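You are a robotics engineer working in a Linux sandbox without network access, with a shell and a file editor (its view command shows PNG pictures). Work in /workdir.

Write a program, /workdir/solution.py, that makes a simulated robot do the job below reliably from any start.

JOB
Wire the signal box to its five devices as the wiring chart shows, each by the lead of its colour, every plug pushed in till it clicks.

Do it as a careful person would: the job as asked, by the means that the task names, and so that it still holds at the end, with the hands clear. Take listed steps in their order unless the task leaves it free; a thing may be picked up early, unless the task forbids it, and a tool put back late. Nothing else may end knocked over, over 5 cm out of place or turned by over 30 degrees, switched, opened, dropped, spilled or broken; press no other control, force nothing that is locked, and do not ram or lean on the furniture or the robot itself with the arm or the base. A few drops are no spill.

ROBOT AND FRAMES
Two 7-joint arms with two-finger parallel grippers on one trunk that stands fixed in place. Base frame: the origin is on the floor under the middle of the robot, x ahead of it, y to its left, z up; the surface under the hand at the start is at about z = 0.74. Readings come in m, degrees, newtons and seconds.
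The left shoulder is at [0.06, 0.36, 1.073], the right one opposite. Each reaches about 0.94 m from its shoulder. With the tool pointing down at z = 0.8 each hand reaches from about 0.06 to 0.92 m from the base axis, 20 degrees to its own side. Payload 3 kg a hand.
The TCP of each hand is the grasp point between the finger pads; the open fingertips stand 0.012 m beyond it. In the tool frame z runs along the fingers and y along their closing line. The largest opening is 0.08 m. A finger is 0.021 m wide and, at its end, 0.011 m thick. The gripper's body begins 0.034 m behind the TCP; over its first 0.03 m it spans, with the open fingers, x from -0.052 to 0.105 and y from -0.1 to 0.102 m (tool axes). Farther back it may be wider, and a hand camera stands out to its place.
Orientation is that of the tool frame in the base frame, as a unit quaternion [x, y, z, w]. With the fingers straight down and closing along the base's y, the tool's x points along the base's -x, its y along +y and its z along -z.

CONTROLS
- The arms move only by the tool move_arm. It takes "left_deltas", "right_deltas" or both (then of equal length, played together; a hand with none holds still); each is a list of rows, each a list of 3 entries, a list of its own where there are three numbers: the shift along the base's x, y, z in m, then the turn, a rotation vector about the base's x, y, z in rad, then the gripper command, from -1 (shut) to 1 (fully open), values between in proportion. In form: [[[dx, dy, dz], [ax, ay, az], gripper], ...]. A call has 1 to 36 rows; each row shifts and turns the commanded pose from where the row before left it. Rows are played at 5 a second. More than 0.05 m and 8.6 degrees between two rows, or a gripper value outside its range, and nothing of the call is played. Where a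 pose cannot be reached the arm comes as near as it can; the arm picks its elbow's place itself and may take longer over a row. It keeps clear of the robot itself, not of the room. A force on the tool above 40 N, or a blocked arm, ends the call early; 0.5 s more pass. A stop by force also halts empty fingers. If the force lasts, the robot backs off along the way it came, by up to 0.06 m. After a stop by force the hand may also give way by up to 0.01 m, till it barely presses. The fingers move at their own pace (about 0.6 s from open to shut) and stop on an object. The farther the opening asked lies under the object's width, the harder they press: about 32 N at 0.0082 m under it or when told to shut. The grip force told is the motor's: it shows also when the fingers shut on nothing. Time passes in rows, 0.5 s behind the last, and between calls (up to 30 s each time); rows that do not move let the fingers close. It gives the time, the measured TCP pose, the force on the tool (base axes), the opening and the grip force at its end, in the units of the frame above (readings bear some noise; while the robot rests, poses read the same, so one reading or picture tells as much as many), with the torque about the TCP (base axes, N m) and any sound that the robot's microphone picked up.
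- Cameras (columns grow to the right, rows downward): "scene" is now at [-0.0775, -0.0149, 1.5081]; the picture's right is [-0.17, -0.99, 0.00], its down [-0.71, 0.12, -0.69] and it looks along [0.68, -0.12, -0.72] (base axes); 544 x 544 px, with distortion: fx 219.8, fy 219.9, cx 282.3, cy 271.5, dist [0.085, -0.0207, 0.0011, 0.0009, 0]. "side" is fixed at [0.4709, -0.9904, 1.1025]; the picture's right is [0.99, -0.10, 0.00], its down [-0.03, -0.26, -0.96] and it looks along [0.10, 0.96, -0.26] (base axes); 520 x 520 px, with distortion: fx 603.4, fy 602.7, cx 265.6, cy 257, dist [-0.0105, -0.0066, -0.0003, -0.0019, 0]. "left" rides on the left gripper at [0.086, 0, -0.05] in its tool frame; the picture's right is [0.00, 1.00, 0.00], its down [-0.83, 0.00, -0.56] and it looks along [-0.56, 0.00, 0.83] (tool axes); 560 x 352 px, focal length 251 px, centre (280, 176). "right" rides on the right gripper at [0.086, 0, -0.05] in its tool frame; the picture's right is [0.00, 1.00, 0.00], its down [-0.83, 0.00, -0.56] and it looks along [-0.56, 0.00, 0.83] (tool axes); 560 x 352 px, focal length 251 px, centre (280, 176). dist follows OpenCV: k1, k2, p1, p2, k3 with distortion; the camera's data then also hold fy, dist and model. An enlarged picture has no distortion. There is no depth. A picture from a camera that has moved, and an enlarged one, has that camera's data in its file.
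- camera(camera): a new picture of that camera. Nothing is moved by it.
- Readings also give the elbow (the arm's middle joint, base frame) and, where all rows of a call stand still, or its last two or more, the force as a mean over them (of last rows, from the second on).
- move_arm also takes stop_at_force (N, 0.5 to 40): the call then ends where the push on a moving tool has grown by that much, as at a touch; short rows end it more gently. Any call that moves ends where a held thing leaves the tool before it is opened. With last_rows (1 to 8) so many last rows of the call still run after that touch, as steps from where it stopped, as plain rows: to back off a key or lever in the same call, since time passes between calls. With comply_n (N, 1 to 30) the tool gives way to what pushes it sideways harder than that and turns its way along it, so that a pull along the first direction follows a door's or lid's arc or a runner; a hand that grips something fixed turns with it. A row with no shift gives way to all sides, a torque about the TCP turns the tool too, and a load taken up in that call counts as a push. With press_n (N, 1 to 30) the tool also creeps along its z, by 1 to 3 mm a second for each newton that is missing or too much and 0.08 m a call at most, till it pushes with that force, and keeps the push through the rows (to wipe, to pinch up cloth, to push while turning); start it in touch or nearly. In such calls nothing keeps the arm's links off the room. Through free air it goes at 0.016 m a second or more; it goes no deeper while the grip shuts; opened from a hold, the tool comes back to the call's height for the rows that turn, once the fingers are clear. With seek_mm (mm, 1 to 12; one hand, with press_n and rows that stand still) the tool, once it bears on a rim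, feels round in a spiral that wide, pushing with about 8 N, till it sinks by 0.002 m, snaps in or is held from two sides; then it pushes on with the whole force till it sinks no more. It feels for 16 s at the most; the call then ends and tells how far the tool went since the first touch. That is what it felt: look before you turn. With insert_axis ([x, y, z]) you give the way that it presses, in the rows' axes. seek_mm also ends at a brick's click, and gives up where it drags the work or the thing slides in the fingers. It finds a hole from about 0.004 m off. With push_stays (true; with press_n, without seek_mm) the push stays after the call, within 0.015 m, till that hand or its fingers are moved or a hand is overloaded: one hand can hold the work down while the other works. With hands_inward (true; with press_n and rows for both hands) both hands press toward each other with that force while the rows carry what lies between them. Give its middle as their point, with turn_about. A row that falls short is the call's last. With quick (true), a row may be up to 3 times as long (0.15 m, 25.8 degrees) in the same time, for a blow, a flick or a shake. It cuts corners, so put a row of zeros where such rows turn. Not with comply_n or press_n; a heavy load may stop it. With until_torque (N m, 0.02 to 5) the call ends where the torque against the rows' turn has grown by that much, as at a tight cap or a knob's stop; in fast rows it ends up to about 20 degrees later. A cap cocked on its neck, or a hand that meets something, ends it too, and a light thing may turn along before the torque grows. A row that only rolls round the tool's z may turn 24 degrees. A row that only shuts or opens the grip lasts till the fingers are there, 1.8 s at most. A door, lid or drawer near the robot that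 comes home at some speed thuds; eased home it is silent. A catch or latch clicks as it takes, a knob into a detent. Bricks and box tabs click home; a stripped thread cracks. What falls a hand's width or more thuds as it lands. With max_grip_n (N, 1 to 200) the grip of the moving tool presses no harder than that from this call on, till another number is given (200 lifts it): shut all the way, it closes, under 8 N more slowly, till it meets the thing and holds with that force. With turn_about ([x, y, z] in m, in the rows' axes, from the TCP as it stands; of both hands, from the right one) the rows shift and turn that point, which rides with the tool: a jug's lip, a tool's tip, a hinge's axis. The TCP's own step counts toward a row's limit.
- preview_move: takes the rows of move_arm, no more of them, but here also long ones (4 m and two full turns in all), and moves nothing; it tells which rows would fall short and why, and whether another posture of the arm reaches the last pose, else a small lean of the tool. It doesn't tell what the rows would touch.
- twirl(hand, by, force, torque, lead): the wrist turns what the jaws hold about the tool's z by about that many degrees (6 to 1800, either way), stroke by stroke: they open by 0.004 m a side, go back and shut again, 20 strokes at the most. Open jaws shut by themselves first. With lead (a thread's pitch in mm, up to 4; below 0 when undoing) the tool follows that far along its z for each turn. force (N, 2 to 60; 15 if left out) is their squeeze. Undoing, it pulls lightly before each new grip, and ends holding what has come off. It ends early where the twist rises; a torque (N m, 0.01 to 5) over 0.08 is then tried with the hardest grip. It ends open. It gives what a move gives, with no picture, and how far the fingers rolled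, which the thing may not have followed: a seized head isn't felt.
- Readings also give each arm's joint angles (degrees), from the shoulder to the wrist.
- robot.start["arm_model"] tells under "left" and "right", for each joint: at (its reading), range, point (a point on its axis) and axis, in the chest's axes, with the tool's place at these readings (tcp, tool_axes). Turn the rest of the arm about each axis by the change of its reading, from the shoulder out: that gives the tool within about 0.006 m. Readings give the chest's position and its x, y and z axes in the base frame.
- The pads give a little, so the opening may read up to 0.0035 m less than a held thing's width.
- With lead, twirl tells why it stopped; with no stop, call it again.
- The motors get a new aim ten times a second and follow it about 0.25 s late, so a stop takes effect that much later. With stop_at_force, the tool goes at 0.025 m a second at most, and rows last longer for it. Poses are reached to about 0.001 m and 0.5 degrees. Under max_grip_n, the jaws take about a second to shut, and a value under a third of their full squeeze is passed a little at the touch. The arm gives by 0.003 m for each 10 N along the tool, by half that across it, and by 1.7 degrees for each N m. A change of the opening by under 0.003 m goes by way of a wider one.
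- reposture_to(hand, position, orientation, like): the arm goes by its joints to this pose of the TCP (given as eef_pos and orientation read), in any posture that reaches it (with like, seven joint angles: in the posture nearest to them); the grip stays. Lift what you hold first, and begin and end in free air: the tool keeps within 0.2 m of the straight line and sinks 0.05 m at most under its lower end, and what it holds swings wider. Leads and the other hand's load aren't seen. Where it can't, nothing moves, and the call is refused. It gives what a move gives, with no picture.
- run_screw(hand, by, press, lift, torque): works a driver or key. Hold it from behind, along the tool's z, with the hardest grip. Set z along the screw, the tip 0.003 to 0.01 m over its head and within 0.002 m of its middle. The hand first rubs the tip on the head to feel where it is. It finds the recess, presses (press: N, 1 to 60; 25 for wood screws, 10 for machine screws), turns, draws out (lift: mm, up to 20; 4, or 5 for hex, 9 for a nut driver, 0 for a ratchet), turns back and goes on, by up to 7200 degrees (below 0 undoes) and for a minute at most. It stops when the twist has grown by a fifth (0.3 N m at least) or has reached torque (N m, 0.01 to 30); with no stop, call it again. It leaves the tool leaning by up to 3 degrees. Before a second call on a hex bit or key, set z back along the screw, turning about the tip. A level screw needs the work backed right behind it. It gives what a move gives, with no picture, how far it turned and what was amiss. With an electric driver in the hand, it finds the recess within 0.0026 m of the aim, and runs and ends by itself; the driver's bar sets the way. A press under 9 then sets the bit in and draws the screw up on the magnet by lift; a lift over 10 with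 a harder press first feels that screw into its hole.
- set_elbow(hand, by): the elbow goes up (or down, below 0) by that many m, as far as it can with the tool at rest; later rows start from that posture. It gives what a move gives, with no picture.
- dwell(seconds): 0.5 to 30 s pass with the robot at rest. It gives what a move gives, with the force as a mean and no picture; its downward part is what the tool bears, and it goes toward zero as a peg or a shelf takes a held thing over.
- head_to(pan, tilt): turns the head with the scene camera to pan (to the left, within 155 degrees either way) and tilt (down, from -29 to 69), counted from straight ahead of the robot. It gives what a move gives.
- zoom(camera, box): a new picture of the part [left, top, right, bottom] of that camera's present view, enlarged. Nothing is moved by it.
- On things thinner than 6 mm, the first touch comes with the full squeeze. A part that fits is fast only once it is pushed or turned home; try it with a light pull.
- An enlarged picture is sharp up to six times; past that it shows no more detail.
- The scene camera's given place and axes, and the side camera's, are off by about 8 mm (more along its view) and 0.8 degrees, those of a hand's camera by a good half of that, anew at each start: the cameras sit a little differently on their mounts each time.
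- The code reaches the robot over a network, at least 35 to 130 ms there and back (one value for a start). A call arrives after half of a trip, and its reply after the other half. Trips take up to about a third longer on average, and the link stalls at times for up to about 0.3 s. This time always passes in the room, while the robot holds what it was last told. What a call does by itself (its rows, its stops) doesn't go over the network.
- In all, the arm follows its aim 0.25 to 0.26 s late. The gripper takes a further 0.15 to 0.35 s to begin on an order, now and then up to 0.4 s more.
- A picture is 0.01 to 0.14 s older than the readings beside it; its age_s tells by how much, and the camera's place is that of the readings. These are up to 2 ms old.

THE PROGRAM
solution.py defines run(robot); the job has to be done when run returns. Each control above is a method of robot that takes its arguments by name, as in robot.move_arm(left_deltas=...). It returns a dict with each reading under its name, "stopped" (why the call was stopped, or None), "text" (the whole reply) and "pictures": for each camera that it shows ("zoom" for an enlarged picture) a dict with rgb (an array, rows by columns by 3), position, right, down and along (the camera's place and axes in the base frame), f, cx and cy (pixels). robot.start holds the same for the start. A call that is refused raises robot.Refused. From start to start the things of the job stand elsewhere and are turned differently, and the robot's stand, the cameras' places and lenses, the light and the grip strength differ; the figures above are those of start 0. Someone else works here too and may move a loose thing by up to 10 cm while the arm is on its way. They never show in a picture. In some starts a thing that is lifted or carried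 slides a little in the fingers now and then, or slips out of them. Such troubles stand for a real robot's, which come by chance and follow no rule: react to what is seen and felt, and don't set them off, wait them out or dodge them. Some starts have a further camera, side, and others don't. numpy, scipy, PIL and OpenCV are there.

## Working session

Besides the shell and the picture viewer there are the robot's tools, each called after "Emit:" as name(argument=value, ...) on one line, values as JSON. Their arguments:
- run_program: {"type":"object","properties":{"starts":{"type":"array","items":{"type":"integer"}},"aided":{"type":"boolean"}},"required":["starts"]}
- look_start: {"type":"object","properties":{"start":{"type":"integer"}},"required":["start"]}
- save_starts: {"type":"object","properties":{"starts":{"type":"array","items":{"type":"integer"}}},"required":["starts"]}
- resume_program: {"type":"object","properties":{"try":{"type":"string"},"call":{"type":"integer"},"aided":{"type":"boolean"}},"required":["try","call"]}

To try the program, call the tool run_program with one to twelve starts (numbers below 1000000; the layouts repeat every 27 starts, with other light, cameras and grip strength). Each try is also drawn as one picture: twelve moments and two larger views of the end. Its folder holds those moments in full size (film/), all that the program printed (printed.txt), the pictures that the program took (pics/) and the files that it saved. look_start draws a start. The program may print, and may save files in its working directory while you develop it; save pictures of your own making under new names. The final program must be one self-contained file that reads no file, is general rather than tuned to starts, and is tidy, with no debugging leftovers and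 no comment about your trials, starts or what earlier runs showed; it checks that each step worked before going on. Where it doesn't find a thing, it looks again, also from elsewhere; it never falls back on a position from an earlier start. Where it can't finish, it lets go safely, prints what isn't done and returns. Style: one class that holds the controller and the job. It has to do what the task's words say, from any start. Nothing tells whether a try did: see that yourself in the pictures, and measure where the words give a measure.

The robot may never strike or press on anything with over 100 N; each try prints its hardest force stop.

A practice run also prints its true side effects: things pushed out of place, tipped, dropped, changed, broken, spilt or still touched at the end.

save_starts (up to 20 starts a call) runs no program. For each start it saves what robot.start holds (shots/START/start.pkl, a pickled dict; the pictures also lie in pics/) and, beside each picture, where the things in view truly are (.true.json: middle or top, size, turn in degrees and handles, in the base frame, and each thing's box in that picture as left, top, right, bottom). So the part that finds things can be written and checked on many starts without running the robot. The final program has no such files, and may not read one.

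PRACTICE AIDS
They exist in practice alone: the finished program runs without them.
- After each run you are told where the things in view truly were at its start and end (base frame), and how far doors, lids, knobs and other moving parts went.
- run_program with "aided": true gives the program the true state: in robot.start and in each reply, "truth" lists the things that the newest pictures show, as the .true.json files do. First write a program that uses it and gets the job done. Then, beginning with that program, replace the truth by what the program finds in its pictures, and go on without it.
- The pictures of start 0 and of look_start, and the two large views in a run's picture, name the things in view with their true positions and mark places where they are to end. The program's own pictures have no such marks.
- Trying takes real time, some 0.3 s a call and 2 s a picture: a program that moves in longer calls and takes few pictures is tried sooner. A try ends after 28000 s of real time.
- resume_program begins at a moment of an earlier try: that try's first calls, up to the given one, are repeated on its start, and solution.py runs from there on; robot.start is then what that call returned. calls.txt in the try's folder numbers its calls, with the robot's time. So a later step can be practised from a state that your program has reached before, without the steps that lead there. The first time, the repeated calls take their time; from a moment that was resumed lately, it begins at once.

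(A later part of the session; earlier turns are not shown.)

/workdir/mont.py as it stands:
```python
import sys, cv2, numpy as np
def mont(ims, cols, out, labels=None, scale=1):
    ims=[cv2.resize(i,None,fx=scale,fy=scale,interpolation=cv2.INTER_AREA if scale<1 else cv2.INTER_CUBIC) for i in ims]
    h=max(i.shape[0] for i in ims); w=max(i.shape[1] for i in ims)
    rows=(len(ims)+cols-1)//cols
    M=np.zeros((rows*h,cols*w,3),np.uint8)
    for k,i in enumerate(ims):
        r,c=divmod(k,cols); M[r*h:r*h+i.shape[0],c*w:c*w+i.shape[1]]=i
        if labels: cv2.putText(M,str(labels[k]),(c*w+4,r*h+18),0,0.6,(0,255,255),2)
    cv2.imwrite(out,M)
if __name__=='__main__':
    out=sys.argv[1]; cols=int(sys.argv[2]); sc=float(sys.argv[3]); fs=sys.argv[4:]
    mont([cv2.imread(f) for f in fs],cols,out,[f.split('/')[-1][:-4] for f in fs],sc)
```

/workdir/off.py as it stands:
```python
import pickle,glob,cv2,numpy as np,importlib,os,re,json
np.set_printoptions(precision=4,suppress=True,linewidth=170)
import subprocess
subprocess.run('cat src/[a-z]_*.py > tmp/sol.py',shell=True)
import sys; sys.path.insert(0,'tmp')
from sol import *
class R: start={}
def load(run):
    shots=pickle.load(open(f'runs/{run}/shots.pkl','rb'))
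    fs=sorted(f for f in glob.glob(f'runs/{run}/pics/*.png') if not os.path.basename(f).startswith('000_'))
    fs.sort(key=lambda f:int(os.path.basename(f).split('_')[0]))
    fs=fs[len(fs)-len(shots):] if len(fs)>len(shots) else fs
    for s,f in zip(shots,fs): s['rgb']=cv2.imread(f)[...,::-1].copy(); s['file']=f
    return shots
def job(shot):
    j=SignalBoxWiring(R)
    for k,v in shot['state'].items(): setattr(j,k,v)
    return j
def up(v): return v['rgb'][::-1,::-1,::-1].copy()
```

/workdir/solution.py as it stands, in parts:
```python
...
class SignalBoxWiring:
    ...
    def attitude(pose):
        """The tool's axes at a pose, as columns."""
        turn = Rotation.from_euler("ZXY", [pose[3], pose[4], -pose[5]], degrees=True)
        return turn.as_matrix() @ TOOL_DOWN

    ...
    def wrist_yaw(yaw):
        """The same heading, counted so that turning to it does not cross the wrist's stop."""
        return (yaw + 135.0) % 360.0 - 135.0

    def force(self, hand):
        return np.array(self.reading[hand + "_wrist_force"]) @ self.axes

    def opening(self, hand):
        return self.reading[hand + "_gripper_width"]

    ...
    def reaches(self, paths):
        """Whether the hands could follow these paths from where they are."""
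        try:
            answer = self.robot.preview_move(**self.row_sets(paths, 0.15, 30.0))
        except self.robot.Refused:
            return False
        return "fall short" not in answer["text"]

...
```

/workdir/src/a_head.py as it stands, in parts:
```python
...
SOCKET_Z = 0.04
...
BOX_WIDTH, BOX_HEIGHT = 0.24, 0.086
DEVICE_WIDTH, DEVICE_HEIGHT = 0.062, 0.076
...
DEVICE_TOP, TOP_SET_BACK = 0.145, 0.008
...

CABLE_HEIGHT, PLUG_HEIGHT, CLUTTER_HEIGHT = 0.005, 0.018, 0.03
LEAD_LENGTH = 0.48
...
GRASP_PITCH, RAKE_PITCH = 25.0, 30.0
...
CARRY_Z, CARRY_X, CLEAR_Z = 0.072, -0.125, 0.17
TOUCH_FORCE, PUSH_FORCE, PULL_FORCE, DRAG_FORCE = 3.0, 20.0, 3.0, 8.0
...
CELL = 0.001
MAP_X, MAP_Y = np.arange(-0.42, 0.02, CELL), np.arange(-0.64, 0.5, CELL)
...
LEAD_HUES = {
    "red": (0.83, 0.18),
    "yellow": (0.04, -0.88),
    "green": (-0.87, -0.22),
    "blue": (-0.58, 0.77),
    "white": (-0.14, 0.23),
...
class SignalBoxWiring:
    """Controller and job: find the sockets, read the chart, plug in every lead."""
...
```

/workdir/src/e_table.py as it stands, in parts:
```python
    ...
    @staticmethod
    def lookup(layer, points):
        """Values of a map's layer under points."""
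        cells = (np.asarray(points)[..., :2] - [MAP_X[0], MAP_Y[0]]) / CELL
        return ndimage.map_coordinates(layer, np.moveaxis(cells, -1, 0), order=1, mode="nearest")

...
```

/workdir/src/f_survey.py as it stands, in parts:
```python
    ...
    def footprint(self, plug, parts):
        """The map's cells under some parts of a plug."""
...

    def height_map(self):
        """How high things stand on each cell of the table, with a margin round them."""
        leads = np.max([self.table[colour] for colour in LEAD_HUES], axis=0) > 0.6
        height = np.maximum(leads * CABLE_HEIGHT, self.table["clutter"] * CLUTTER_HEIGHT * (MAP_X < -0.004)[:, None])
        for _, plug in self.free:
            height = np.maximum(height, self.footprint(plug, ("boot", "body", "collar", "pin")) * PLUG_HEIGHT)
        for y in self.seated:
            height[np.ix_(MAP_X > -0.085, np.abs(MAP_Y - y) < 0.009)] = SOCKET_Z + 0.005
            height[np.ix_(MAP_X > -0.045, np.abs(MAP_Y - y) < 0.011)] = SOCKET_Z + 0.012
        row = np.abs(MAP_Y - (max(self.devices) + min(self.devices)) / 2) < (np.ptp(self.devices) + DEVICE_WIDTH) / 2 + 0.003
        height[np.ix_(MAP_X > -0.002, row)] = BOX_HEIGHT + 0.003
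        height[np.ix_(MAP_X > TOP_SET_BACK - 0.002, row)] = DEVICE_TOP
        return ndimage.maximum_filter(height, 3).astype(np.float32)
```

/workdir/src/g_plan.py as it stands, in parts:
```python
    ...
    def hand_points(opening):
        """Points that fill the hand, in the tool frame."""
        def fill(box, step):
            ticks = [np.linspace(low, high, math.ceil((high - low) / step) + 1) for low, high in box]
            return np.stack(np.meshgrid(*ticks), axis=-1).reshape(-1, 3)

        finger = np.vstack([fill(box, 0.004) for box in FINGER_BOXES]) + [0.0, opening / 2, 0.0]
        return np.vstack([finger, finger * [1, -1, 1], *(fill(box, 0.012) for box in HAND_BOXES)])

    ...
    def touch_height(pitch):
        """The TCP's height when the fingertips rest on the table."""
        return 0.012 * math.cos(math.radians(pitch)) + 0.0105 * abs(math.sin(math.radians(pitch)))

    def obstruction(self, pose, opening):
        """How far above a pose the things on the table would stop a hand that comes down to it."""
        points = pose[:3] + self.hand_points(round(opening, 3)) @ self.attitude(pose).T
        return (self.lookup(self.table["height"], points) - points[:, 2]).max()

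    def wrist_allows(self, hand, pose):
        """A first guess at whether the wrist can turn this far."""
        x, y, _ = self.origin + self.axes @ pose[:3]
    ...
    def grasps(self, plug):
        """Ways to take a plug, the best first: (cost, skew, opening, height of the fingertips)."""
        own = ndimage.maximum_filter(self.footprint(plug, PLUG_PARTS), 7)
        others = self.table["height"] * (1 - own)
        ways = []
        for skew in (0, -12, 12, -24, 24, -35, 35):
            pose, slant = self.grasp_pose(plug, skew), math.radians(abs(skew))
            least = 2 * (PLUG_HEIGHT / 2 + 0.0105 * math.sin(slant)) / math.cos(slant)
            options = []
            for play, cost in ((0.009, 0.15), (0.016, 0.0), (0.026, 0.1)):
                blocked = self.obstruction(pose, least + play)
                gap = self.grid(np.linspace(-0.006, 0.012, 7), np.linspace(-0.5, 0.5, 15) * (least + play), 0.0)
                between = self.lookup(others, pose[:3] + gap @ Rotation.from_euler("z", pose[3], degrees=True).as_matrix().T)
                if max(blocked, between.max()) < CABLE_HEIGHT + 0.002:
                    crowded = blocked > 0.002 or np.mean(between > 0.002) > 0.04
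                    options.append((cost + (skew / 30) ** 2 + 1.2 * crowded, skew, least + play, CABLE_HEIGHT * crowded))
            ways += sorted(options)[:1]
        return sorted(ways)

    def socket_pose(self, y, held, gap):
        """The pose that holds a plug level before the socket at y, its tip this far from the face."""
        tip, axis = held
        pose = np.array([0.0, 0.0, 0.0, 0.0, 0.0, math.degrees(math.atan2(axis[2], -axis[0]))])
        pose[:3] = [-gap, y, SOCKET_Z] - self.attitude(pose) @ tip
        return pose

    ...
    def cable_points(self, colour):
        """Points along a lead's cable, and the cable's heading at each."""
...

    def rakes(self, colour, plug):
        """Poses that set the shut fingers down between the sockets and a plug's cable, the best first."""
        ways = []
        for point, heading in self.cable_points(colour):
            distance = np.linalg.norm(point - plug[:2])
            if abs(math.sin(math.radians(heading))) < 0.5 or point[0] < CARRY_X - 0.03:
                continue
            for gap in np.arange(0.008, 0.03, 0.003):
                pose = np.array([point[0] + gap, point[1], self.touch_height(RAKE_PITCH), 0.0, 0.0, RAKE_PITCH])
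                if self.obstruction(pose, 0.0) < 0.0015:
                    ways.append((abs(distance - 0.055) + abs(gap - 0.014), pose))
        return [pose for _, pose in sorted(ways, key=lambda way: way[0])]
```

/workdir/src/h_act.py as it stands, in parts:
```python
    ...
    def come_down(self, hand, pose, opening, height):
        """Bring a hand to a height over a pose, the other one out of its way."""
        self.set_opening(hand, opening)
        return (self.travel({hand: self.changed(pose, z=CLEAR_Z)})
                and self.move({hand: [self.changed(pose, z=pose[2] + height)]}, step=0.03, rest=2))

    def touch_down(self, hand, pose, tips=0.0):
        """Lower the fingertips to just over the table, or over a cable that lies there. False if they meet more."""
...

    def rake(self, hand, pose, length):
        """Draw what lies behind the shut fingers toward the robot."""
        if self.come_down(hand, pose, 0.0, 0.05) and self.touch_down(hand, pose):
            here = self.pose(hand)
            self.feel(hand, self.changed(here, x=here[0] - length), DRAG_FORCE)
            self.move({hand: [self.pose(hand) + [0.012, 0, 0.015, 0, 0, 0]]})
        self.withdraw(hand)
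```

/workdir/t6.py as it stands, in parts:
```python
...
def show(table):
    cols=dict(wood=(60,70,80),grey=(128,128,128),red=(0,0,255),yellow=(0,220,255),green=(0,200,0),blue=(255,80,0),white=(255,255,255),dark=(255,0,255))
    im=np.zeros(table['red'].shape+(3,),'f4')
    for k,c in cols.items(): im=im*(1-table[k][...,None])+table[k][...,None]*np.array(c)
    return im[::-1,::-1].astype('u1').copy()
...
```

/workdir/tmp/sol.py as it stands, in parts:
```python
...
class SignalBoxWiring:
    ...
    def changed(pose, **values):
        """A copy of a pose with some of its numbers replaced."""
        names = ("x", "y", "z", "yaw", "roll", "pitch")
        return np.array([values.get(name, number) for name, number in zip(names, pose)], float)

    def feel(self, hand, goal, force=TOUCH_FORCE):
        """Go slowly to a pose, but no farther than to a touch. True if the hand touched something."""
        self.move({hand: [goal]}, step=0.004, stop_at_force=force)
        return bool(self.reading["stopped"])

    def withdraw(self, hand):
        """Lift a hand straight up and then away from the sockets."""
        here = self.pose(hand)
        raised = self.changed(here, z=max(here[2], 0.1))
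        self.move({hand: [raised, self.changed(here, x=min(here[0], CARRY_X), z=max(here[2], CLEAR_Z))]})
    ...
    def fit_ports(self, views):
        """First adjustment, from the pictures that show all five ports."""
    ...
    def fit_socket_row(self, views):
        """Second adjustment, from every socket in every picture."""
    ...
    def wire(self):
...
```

View /workdir/tmp/a.png

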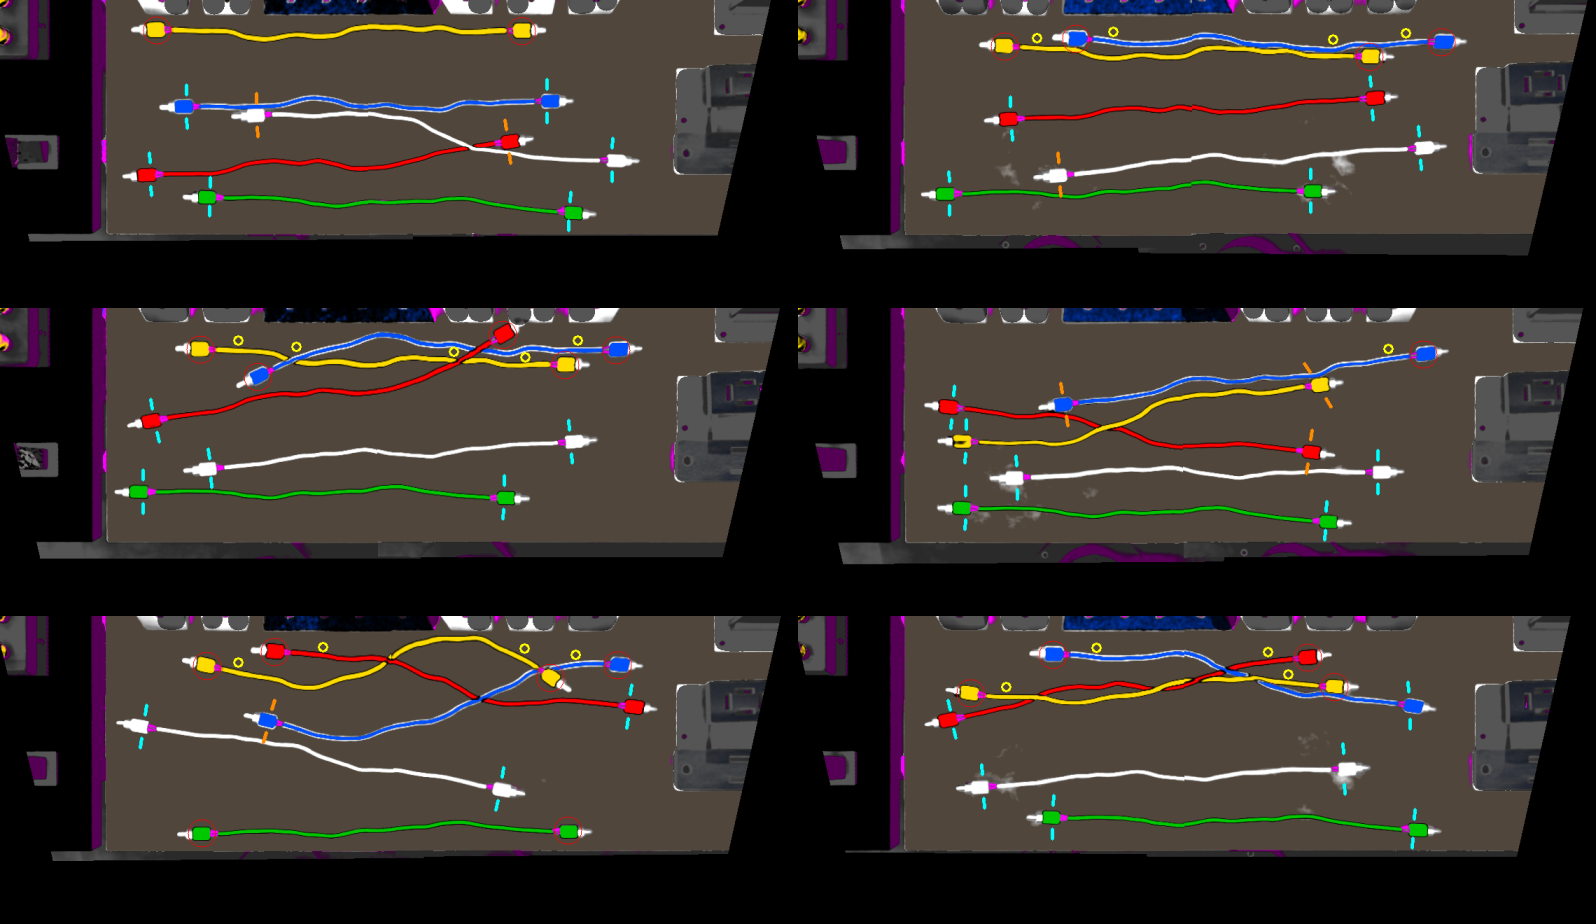

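```bash
cd /workdir && python3 - <<'EOF'
import json,glob,numpy as np,pickle
from off import *
for r in ['008_start6','008_start8','008_start13','008_start20','008_start23','008_start24']:
    S=load(r); V=[s for s in S if 'socket_views' in s['who']][:10]; j=job(V[0]); j.fit_ports(V);j.fit_socket_row(V)
    s=r.split('start')[1]
    t=[t for f in glob.glob(f'/workdir/shots/{s}/pics/*.true.json') for t in json.load(open(f))['things'] if 'torch' in t['name']]
    print(r,j.origin,t and np.array(t[0]['centre'])-j.origin)
for s in range(27):
    T={}
    for f in glob.glob(f'/workdir/shots/{s}/pics/*.true.json'):
        for t in json.load(open(f))['things']: T[(t['name'],tuple(np.round(t.get('centre',t.get('top',[0])),3)))]=t
    to=[np.array(t['centre']) for k,t in T.items() if 'torch' in k[0]]
    P=sorted([t for k,t in T.items() if 'plug' in k[0]],key=lambda t:-t['centre'][0])
    o=to[0]+[0.198,-0.584,0] if to else np.zeros(3)
    print(s,o[:2],' '.join('%s(%d,%d)'%(t['name'][0],*(1000*(np.array(t['centre'])-o)[:2])) for t in P[:4]),'|',int(1000*(P[-1]['centre'][0]-o[0])))
EOF
```

```text
008_start6 [0.7686 0.0193 0.7401] [-0.1986  0.5347  0.0629]
008_start8 [ 0.6671 -0.0799  0.7399] []
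008_start13 [ 0.7183 -0.0301  0.7402] [-0.1983  0.5341  0.0628]
008_start20 [0.6673 0.0695 0.7398] []
008_start23 [0.7173 0.0189 0.7396] [-0.1973  0.5351  0.0634]
008_start24 [ 0.7676 -0.0789  0.7397] [-0.1976  0.5329  0.0633]
0 [ 0.768 -0.08 ] y(-36,253) y(-41,-280) b(-71,165) b(-120,-362) | -279
1 [0. 0.] y(730,-214) b(717,207) y(666,311) b(665,-321) | 493
2 [0. 0.] y(688,199) y(651,-333) b(590,185) b(590,-348) | 429
3 [0.718 0.02 ] b(-45,304) y(-57,-299) y(-93,225) b(-122,-218) | -286
4 [0.718 0.02 ] y(-38,214) y(-39,-318) b(-106,-375) b(-118,157) | -285
5 [0.718 0.02 ] y(-30,272) b(-53,-379) b(-67,154) y(-87,-257) | -272
6 [ 0.768 -0.03 ] y(-25,329) y(-26,-203) b(-126,-243) b(-134,289) | -285
7 [ 0.718 -0.08 ] y(-70,-210) b(-73,-327) b(-112,204) y(-159,309) | -273
8 [0. 0.] b(632,27) b(625,-506) y(621,130) y(604,-403) | 412
9 [0. 0.] y(633,135) b(617,-254) y(550,-392) b(511,268) | 379
10 [ 0.768 -0.03 ] y(-59,-310) y(-93,221) r(-127,296) b(-137,-331) | -283
11 [0. 0.] y(685,107) y(679,-426) b(593,134) b(586,-399) | 444
12 [ 0.768 -0.03 ] b(-31,206) y(-76,343) b(-127,-318) y(-133,-185) | -285
13 [ 0.718 -0.08 ] r(-18,-175) y(-40,268) b(-41,-338) y(-63,-264) | -252
14 [0. 0.] r(689,40) y(686,-308) b(681,-450) b(622,77) | 450
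15 [0. 0.] y(704,196) y(692,-337) b(635,-236) b(633,297) | 486
16 [0. 0.] b(675,91) y(669,-314) b(595,-401) y(587,211) | 434
17 [ 0.768 -0.03 ] y(-84,-182) r(-102,-359) b(-130,265) b(-136,-236) | -279
18 [0. 0.] y(628,210) y(597,-322) b(543,203) b(535,-330) | 396
19 [0.768 0.02 ] y(-28,-309) y(-39,222) b(-113,-342) b(-144,189) | -280
20 [0. 0.] b(620,-331) y(577,-182) b(548,197) r(546,357) | 381
21 [ 0.668 -0.03 ] y(-59,288) y(-76,-243) b(-127,263) b(-127,-268) | -261
22 [0. 0.] y(660,133) y(630,-399) b(589,-345) b(580,188) | 439
23 [ 0.718 -0.03 ] r(-31,161) b(-50,-340) y(-50,258) y(-72,-243) | -291
24 [ 0.768 -0.13 ] b(-36,189) r(-41,-184) y(-82,-222) y(-90,307) | -286
25 [ 0.718 -0.08 ] y(-27,222) y(-30,-310) b(-99,-364) b(-112,168) | -275
26 [ 0.768 -0.03 ] b(-31,190) r(-33,-177) b(-37,-342) y(-47,315) | -276
```

```bash
cd /workdir && python3 - <<'EOF'
from off import *
from mont import mont
S=load('008_start6'); V=[s for s in S if 'socket_views' in s['who']][:10]
mont([up(V[0]),up(V[5]),up(S[-3]),up(S[-1])],2,'tmp/b.png')
EOF
```

```text
(no output)
```

View /workdir/tmp/b.png

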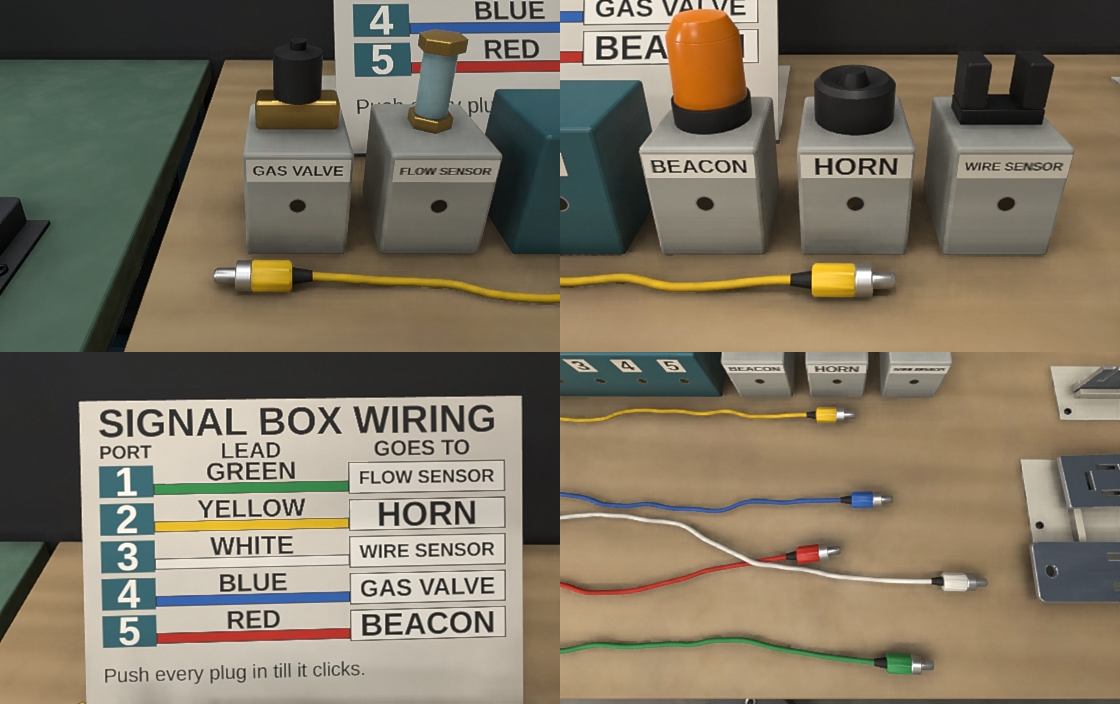

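```bash
cd /workdir && python3 - <<'EOF'
s=open('src/f_survey.py').read()
a=s.index('    def height_map')
s=s[:a]+'''    def height_map(self):
        """How high things stand on each cell of the table, with a margin round them."""
        leads = np.max([self.table[colour] for colour in LEAD_HUES], axis=0) > 0.6
        height = leads * (1 - self.table["clutter"]) * CABLE_HEIGHT
        for _, plug in self.free:
            height = np.maximum(height, self.footprint(plug, ("boot", "body", "collar", "pin")) * PLUG_HEIGHT)
        blocks = [(-0.085, y, 0.018, SOCKET_Z + 0.005) for y in self.seated]
        blocks += [(-0.045, y, 0.022, SOCKET_Z + 0.012) for y in self.seated]
        blocks += [(0.0, y, DEVICE_WIDTH + 0.004, DEVICE_HEIGHT) for y in self.devices]
        blocks += [(TOP_SET_BACK, y, DEVICE_WIDTH, DEVICE_TOP) for y in self.devices]
        blocks += [(0.0, 0.0, BOX_WIDTH + 0.004, BOX_HEIGHT)]
        for front, middle, width, top in blocks:
            height = np.maximum(height, top * np.outer(MAP_X > front - CELL, np.abs(MAP_Y - middle) < width / 2))
        return ndimage.maximum_filter(height, 3).astype(np.float32)
'''
open('src/f_survey.py','w').write(s)
s=open('src/g_plan.py').read()
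s=s.replace("fill(box, 0.012) for box","fill(box, 0.007) for box")
s=s.replace('''                    options.append((cost + (skew / 30) ** 2 + 1.2 * crowded, skew''','''                    options.append((cost + (skew / 30) ** 2 + 1.2 * crowded, skew''')
a=s.index('    def rakes')
s=s[:a]+'''    def rakes(self, colour, plug):
        """Poses that set the shut fingers down between the sockets and a plug's cable, the best first."""
        ways = []
        for point, heading in self.cable_points(colour):
            distance = np.linalg.norm(point - plug[:2])
            if abs(math.sin(math.radians(heading))) < 0.5 or point[0] < CARRY_X - 0.03:
                continue
            for gap in (0.015, 0.012, 0.02, 0.009, 0.007, 0.005, 0.003):
                pose = np.array([point[0] + gap, point[1], self.touch_height(RAKE_PITCH), 0.0, 0.0, RAKE_PITCH])
                blocked = self.obstruction(pose, 0.0)
                if blocked < CABLE_HEIGHT + 0.001 and self.obstruction(pose, 0.0, CABLE_HEIGHT + 0.001) <= 0:
                    ways.append((abs(distance - 0.055) + 6 * max(0.012 - gap, 0) + 0.04 * (blocked > 0.001), pose))
        return [pose for _, pose in sorted(ways, key=lambda way: way[0])]
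'''
s=s.replace('''    def obstruction(self, pose, opening):
        """How far above a pose the things on the table would stop a hand that comes down to it."""
        points = pose[:3] + self.hand_points(round(opening, 3)) @ self.attitude(pose).T
        return (self.lookup(self.table["height"], points) - points[:, 2]).max()
''','''    def obstruction(self, pose, opening):
        """How far above a pose the cables, and the things higher than they, would stop a hand that comes down."""
        points = pose[:3] + self.hand_points(round(opening, 3)) @ self.attitude(pose).T
        heights = self.lookup(self.table["height"], points, order=0)
        overlap, tall = heights - points[:, 2], heights > CABLE_HEIGHT + 0.001
        return overlap[~tall].max(initial=0.0), overlap[tall].max(initial=0.0)
''')
s=s.replace('''                blocked = self.obstruction(pose, 0.0)
                if blocked < CABLE_HEIGHT + 0.001 and self.obstruction(pose, 0.0, CABLE_HEIGHT + 0.001) <= 0:
                    ways.append((abs(distance - 0.055) + 6 * max(0.012 - gap, 0) + 0.04 * (blocked > 0.001), pose))''','''                cable, blocked = self.obstruction(pose, 0.0)
                if not blocked:
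                    ways.append((abs(distance - 0.055) + 6 * max(0.012 - gap, 0) + 0.04 * (cable > 0.001), pose))''')
s=s.replace('''                blocked = self.obstruction(pose, least + play)
''','''                cable, blocked = self.obstruction(pose, least + play)
''')
s=s.replace('''                if max(blocked, between.max()) < CABLE_HEIGHT + 0.002:
                    crowded = blocked > 0.002 or''','''                if not blocked and between.max() < CABLE_HEIGHT + 0.002:
                    crowded = cable > 0.002 or''')
open('src/g_plan.py','w').write(s)
s=open('src/e_table.py').read()
s=s.replace("def lookup(layer, points):","def lookup(layer, points, order=1):").replace("np.moveaxis(cells, -1, 0), order=1,","np.moveaxis(cells, -1, 0), order=order,")
open('src/e_table.py','w').write(s)
s=open('src/a_head.py').read()
s=s.replace("CABLE_HEIGHT, PLUG_HEIGHT, CLUTTER_HEIGHT = 0.005, 0.018, 0.03","CABLE_HEIGHT, PLUG_HEIGHT = 0.005, 0.018")
open('src/a_head.py','w').write(s)
s=open('src/h_act.py').read()
a=s.index('    def rake')
s=s[:a]+'''    def rake(self, hand, pose, length):
        """Draw what lies behind the shut fingers toward the robot."""
        if self.come_down(hand, pose, 0.0, 0.035) and self.touch_down(hand, pose):
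            if self.pose(hand)[2] > pose[2] + 0.002:
                self.move({hand: [self.pose(hand) - [0.02, 0, 0, 0, 0, 0]]}, step=0.002, press_n=4.0, insert_axis=[0.0, 0.0, -1.0])
                self.touch_down(hand, self.changed(pose, x=self.pose(hand)[0]))
            self.feel(hand, self.changed(self.pose(hand), x=pose[0] - length), DRAG_FORCE)
            self.move({hand: [self.pose(hand) + [0.01, 0, 0.015, 0, 0, 0]]})
        self.withdraw(hand)
'''
open('src/h_act.py','w').write(s)
EOF
cat > src/dev.py <<'EOF'


import pickle, time, traceback, inspect
def r3(v): return np.round(np.asarray(v,float)*([1000]*3+[1]*(len(v)-3)),1).tolist()
class Dev(SignalBoxWiring):
    def __init__(self, robot):
        super().__init__(robot)
        self.t0=time.time(); self.shots=[]; self.log=open('log.txt','w')
    def L(self,*a):
        print('%6.1f'%self.reading['clock'],*a,file=self.log,flush=True)
    def state(self):
        return dict(origin=self.origin,axes=self.axes,mount=self.mount,wood=dict(self.wood),ports=self.ports,devices=self.devices,wiring=self.wiring,seated=set(self.seated))
    def picture(self,hand,box=None):
        v=super().picture(hand,box)
        st=inspect.stack()[1:7]
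        who=[f.function for f in st]
        loc={}
        for f in st:
            for k in ('colour','plug','held','y'):
                if k in f.frame.f_locals and k not in loc: loc[k]=f.frame.f_locals[k]
        self.shots.append(dict({k:x for k,x in v.items() if k!='rgb'},state=self.state(),who=who,loc=loc,pose=self.pose(hand),clock=self.reading['clock'],opening=self.opening(hand),truth=self.reading.get('truth')))
        pickle.dump(self.shots,open('shots.pkl','wb'))
        return v
    def move(self,paths,*a,**k):
        ok=super().move(paths,*a,**k)
        if not ok and not ('stop_at_force' in k and self.reading['stopped']): self.L('     move not ok',inspect.stack()[1].function,{h:r3(self.pose(h)-p[-1]) for h,p in paths.items()},(self.reading['stopped'] or '')[:110])
        return ok
def traced(name,show):
    def f(self,*a,**k):
        r=getattr(SignalBoxWiring,name)(self,*a,**k)
        self.L(name,show(self,r,*a,**k)); return r
    setattr(Dev,name,f)
def heard(s):
    t=s.reading['text']; return ' '.join(l.strip()[:150] for l in t.splitlines() if 'heard' in l or 'since the first' in l)
traced('survey',lambda s,r,*a:'#%d seated %d '%(len(s.shots)-2,len(s.seated))+' '.join('%s(%d,%d,%d)'%(c[0],p[0]*1000,p[1]*1000,s.wrist_yaw(p[3])) for c,p in s.free)+' j3 %d %d'%(s.reading['left_joint angles'][2],s.reading['right_joint angles'][2]))
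traced('reposture',lambda s,r,h,g:(h,r3(g),r3(s.pose(h)-g)))
traced('rake',lambda s,r,h,p,l:(h,r3(p),round(l,3)))
traced('touch_down',lambda s,r,h,p,t=0:(r,'dz %.1f'%(1000*(s.pose(h)[2]-p[2])),t))
traced('close_look',lambda s,r,h,c,p:(h,c,r3(p),r is not None and r3(r-p)))
traced('pick_up',lambda s,r,h,c,p,g:(np.round(g,3).tolist(),r is not None and r3(r[0]),round(s.opening(h),4)))
traced('carry',lambda s,r,h,g:(r,round(s.opening(h),4),s.force(h).round(1).tolist()))
traced('is_fast',lambda s,r,h:(r,r3(s.pose(h)),s.force(h).round(1).tolist()))
traced('push_home',lambda s,r,h,y,held:(r,round(y,4),r3(s.pose(h)-s.socket_pose(y,held,-0.0125)),round(s.opening(h),4)))
traced('lay_down',lambda s,r,h,p:(h,r3(p)))
def _reaches(self,paths):
    r=SignalBoxWiring.reaches(self,paths)
    if not r: self.L('  no reach',{h:(r3(p[1]),r3(p[-1])) for h,p in paths.items()})
    return r
Dev.reaches=_reaches
def _fast(self,h,old=Dev.is_fast):
    self.L('  push',heard(self),self.reading['stopped'],r3(self.pose(h)),self.force(h).round(1).tolist()); return old(self,h)
Dev.is_fast=_fast
EOF
cat > e1.py <<'EOF'
def run(robot):
    d=Dev(robot)
    try: d.wire()
    except CannotFinish as e: print(e)
    except Exception: traceback.print_exc()
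    print('seated',len(d.seated),'clock',d.reading['clock'],'real',round(time.time()-d.t0))
EOF
cat > b.sh <<'EOF'
python3 mk.py src/[a-z]_*.py src/dev.py ${1:-e1.py} && python3 -m py_compile solution.py
EOF
sh b.sh; python3 t7.py 008_start6 008_start23 && python3 -c "
import cv2;im=cv2.imread('/workdir/tmp/a.png');cv2.imwrite('/workdir/tmp/a.png',im)"
```

```text
008_start6 10 7.5 8.8
008_start23 10 7.0 8.6
```

View /workdir/tmp/a.png

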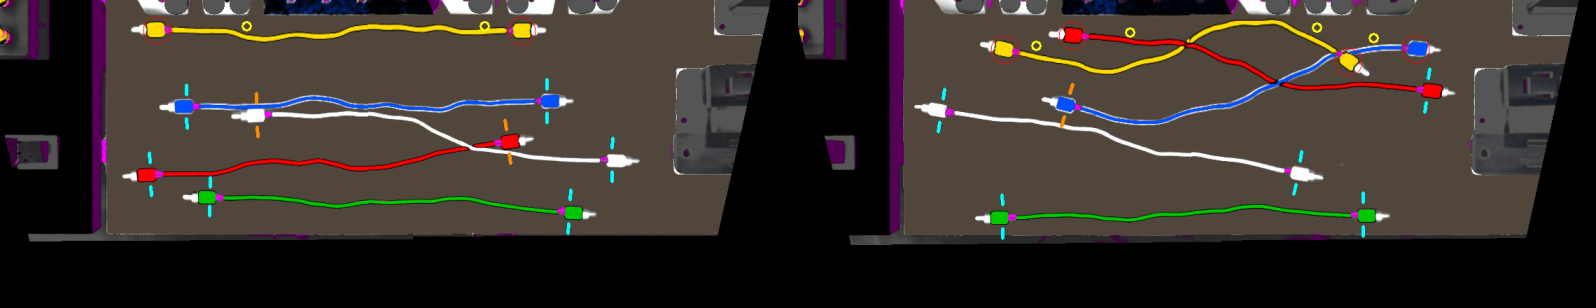

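```bash
cd /workdir && python3 - <<'EOF'
s=open('src/h_act.py').read()
s=s.replace('''        if self.come_down(hand, pose, 0.0, 0.035) and self.touch_down(hand, pose):
''','''        if (self.come_down(hand, pose - [0.012, 0, 0, 0, 0, 0], 0.0, 0.035)
                and not self.feel(hand, pose + [0, 0, 0.022, 0, 0, 0]) and self.touch_down(hand, pose)):
''')
open('src/h_act.py','w').write(s)
EOF
sh b.sh
```

```text
(no output)
```

Emit:
run_program(starts=[6,20,23])

```text
start 6: the program ran to its end; ended at 469 s after 284 calls; force stops 2, the hardest at 40 N; side effects: none; picture: runs/009_start6/film.png
truly, at the start (base frame, m): blue lead middle [0.638, -0.006, 0.743]; blue plug middle [0.634, 0.26, 0.749], turned -179.0 degrees; blue plug middle [0.642, -0.273, 0.749], turned 1.0 degrees; green lead middle [0.497, -0.039, 0.744]; green plug middle [0.506, 0.227, 0.748], turned -3.0 degrees; green plug middle [0.483, -0.305, 0.748], turned 177.0 degrees; red lead middle [0.555, 0.048, 0.744]; red plug middle [0.537, 0.312, 0.748], turned -178.0 degrees; red plug middle [0.585, -0.216, 0.748], turned 7.0 degrees; yellow lead middle [0.743, 0.034, 0.743]; yellow plug middle [0.743, 0.3, 0.749], turned 0.0 degrees; yellow plug middle [0.742, -0.233, 0.749], turned 180.0 degrees; white lead middle [0.595, -0.103, 0.745]; white plug middle [0.622, 0.159, 0.748], turned -177.0 degrees; white plug middle [0.557, -0.365, 0.748], turned -1.0 degrees; setting torch middle [0.57, 0.554, 0.803], turned -90.0 degrees
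truly, at the end (base frame, m): blue lead middle [0.632, 0.125, 0.758]; blue plug middle [0.752, 0.28, 0.78], turned -90.0 degrees; blue plug middle [0.752, -0.026, 0.78], turned -88.0 degrees; green lead middle [0.614, 0.166, 0.759]; green plug middle [0.752, 0.195, 0.78], turned -90.0 degrees; green plug middle [0.752, 0.112, 0.78], turned -90.0 degrees; red lead middle [0.614, -0.119, 0.758]; red plug middle [0.752, -0.072, 0.78], turned 92.0 degrees; red plug middle [0.752, -0.155, 0.78], turned 89.0 degrees; yellow lead middle [0.632, -0.082, 0.758]; yellow plug middle [0.752, 0.066, 0.78], turned -90.0 degrees; yellow plug middle [0.752, -0.24, 0.78], turned -91.0 degrees; white lead middle [0.642, -0.154, 0.764]; white plug middle [0.752, 0.02, 0.78], turned 93.0 degrees; white plug middle [0.752, -0.325, 0.78], turned 89.0 degrees; short top plate middle [0.662, -0.535, 0.757], turned -88.0 degrees
seated 10 clock 468.5 real 743

start 20: the program ran to its end; ended at 621 s after 376 calls; force stops 0; side effects: none; picture: runs/009_start20/film.png
truly, at the start (base frame, m): blue lead middle [0.585, -0.067, 0.743]; blue plug middle [0.548, 0.197, 0.749], turned 7.0 degrees; blue plug middle [0.62, -0.331, 0.749], turned 7.0 degrees; green lead middle [0.395, 0.072, 0.744]; green plug middle [0.402, 0.339, 0.748], turned -2.0 degrees; green plug middle [0.381, -0.194, 0.748], turned 178.0 degrees; red lead middle [0.511, 0.094, 0.743]; red plug middle [0.546, 0.357, 0.749], turned 174.0 degrees; red plug middle [0.48, -0.17, 0.749], turned -7.0 degrees; yellow lead middle [0.533, 0.078, 0.745]; yellow plug middle [0.497, 0.338, 0.748], turned 178.0 degrees; yellow plug middle [0.577, -0.182, 0.748], turned 6.0 degrees; white lead middle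 [0.452, -0.002, 0.744]; white plug middle [0.446, 0.265, 0.748], turned 1.0 degrees; white plug middle [0.452, -0.268, 0.748], turned -179.0 degrees; short top plate middle [0.562, -0.485, 0.757], turned -88.0 degrees
truly, at the end (base frame, m): blue lead middle [0.528, 0.136, 0.752]; blue plug middle [0.652, 0.33, 0.78], turned -91.0 degrees; blue plug middle [0.504, -0.126, 0.748], turned -177.0 degrees; green lead middle [0.389, 0.073, 0.744]; green plug middle [0.402, 0.338, 0.748], turned -15.0 degrees; green plug middle [0.381, -0.194, 0.748], turned 178.0 degrees; red lead middle [0.545, -0.106, 0.764]; red plug middle [0.652, -0.022, 0.779], turned 86.0 degrees; red plug middle [0.652, -0.106, 0.78], turned 92.0 degrees; yellow lead middle [0.533, -0.029, 0.759]; yellow plug middle [0.652, 0.116, 0.78], turned -89.0 degrees; yellow plug middle [0.652, -0.19, 0.78], turned -91.0 degrees; white lead middle [0.413, -0.003, 0.744]; white plug middle [0.399, 0.263, 0.748], turned -3.0 degrees; white plug middle [0.424, -0.27, 0.748], turned -179.0 degrees; setting torch middle [0.47, 0.604, 0.803], turned -90.0 degrees
seated 5 clock 621.2 real 879

start 23: the program ran to its end; ended at 677 s after 413 calls; force stops 1, the hardest at 40 N; side effects: none; picture: runs/009_start23/film.png
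truly, at the start (base frame, m): blue lead middle [0.609, -0.115, 0.745]; blue plug middle [0.589, 0.142, 0.748], turned 166.0 degrees; blue plug middle [0.667, -0.37, 0.748], turned -4.0 degrees; green lead middle [0.431, -0.032, 0.744]; green plug middle [0.427, 0.235, 0.748], turned 0.0 degrees; green plug middle [0.43, -0.298, 0.748], turned -180.0 degrees; red lead middle [0.644, -0.129, 0.744]; red plug middle [0.686, 0.132, 0.748], turned -4.0 degrees; red plug middle [0.606, -0.39, 0.748], turned 174.0 degrees; yellow lead middle [0.671, -0.028, 0.743]; yellow plug middle [0.667, 0.229, 0.749], turned -12.0 degrees; yellow plug middle [0.645, -0.273, 0.749], turned -35.0 degrees; white lead middle [0.537, 0.058, 0.744]; white plug middle [0.581, 0.321, 0.748], turned -10.0 degrees; white plug middle [0.489, -0.204, 0.748], turned 170.0 degrees; setting torch middle [0.52, 0.554, 0.803], turned -90.0 degrees
truly, at the end (base frame, m): blue lead middle [0.567, -0.062, 0.768]; blue plug middle [0.543, 0.11, 0.748], turned 5.0 degrees; blue plug middle [0.702, -0.026, 0.78], turned -89.0 degrees; green lead middle [0.566, 0.145, 0.76]; green plug middle [0.702, 0.195, 0.78], turned -92.0 degrees; green plug middle [0.702, 0.112, 0.78], turned -90.0 degrees; red lead middle [0.581, -0.146, 0.769]; red plug middle [0.702, -0.072, 0.78], turned -90.0 degrees; red plug middle [0.702, -0.155, 0.78], turned -89.0 degrees; yellow lead middle [0.595, -0.1, 0.756]; yellow plug middle [0.702, 0.066, 0.78], turned 90.0 degrees; yellow plug middle [0.702, -0.239, 0.78], turned 89.0 degrees; white lead middle [0.569, -0.142, 0.756]; white plug middle [0.52, 0.114, 0.748], turned 13.0 degrees; white plug middle [0.703, -0.324, 0.78], turned -90.0 degrees; short top plate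 middle [0.612, -0.535, 0.757], turned -88.0 degrees
no way was found to the remaining plugs
seated 8 clock 676.9 real 990
```

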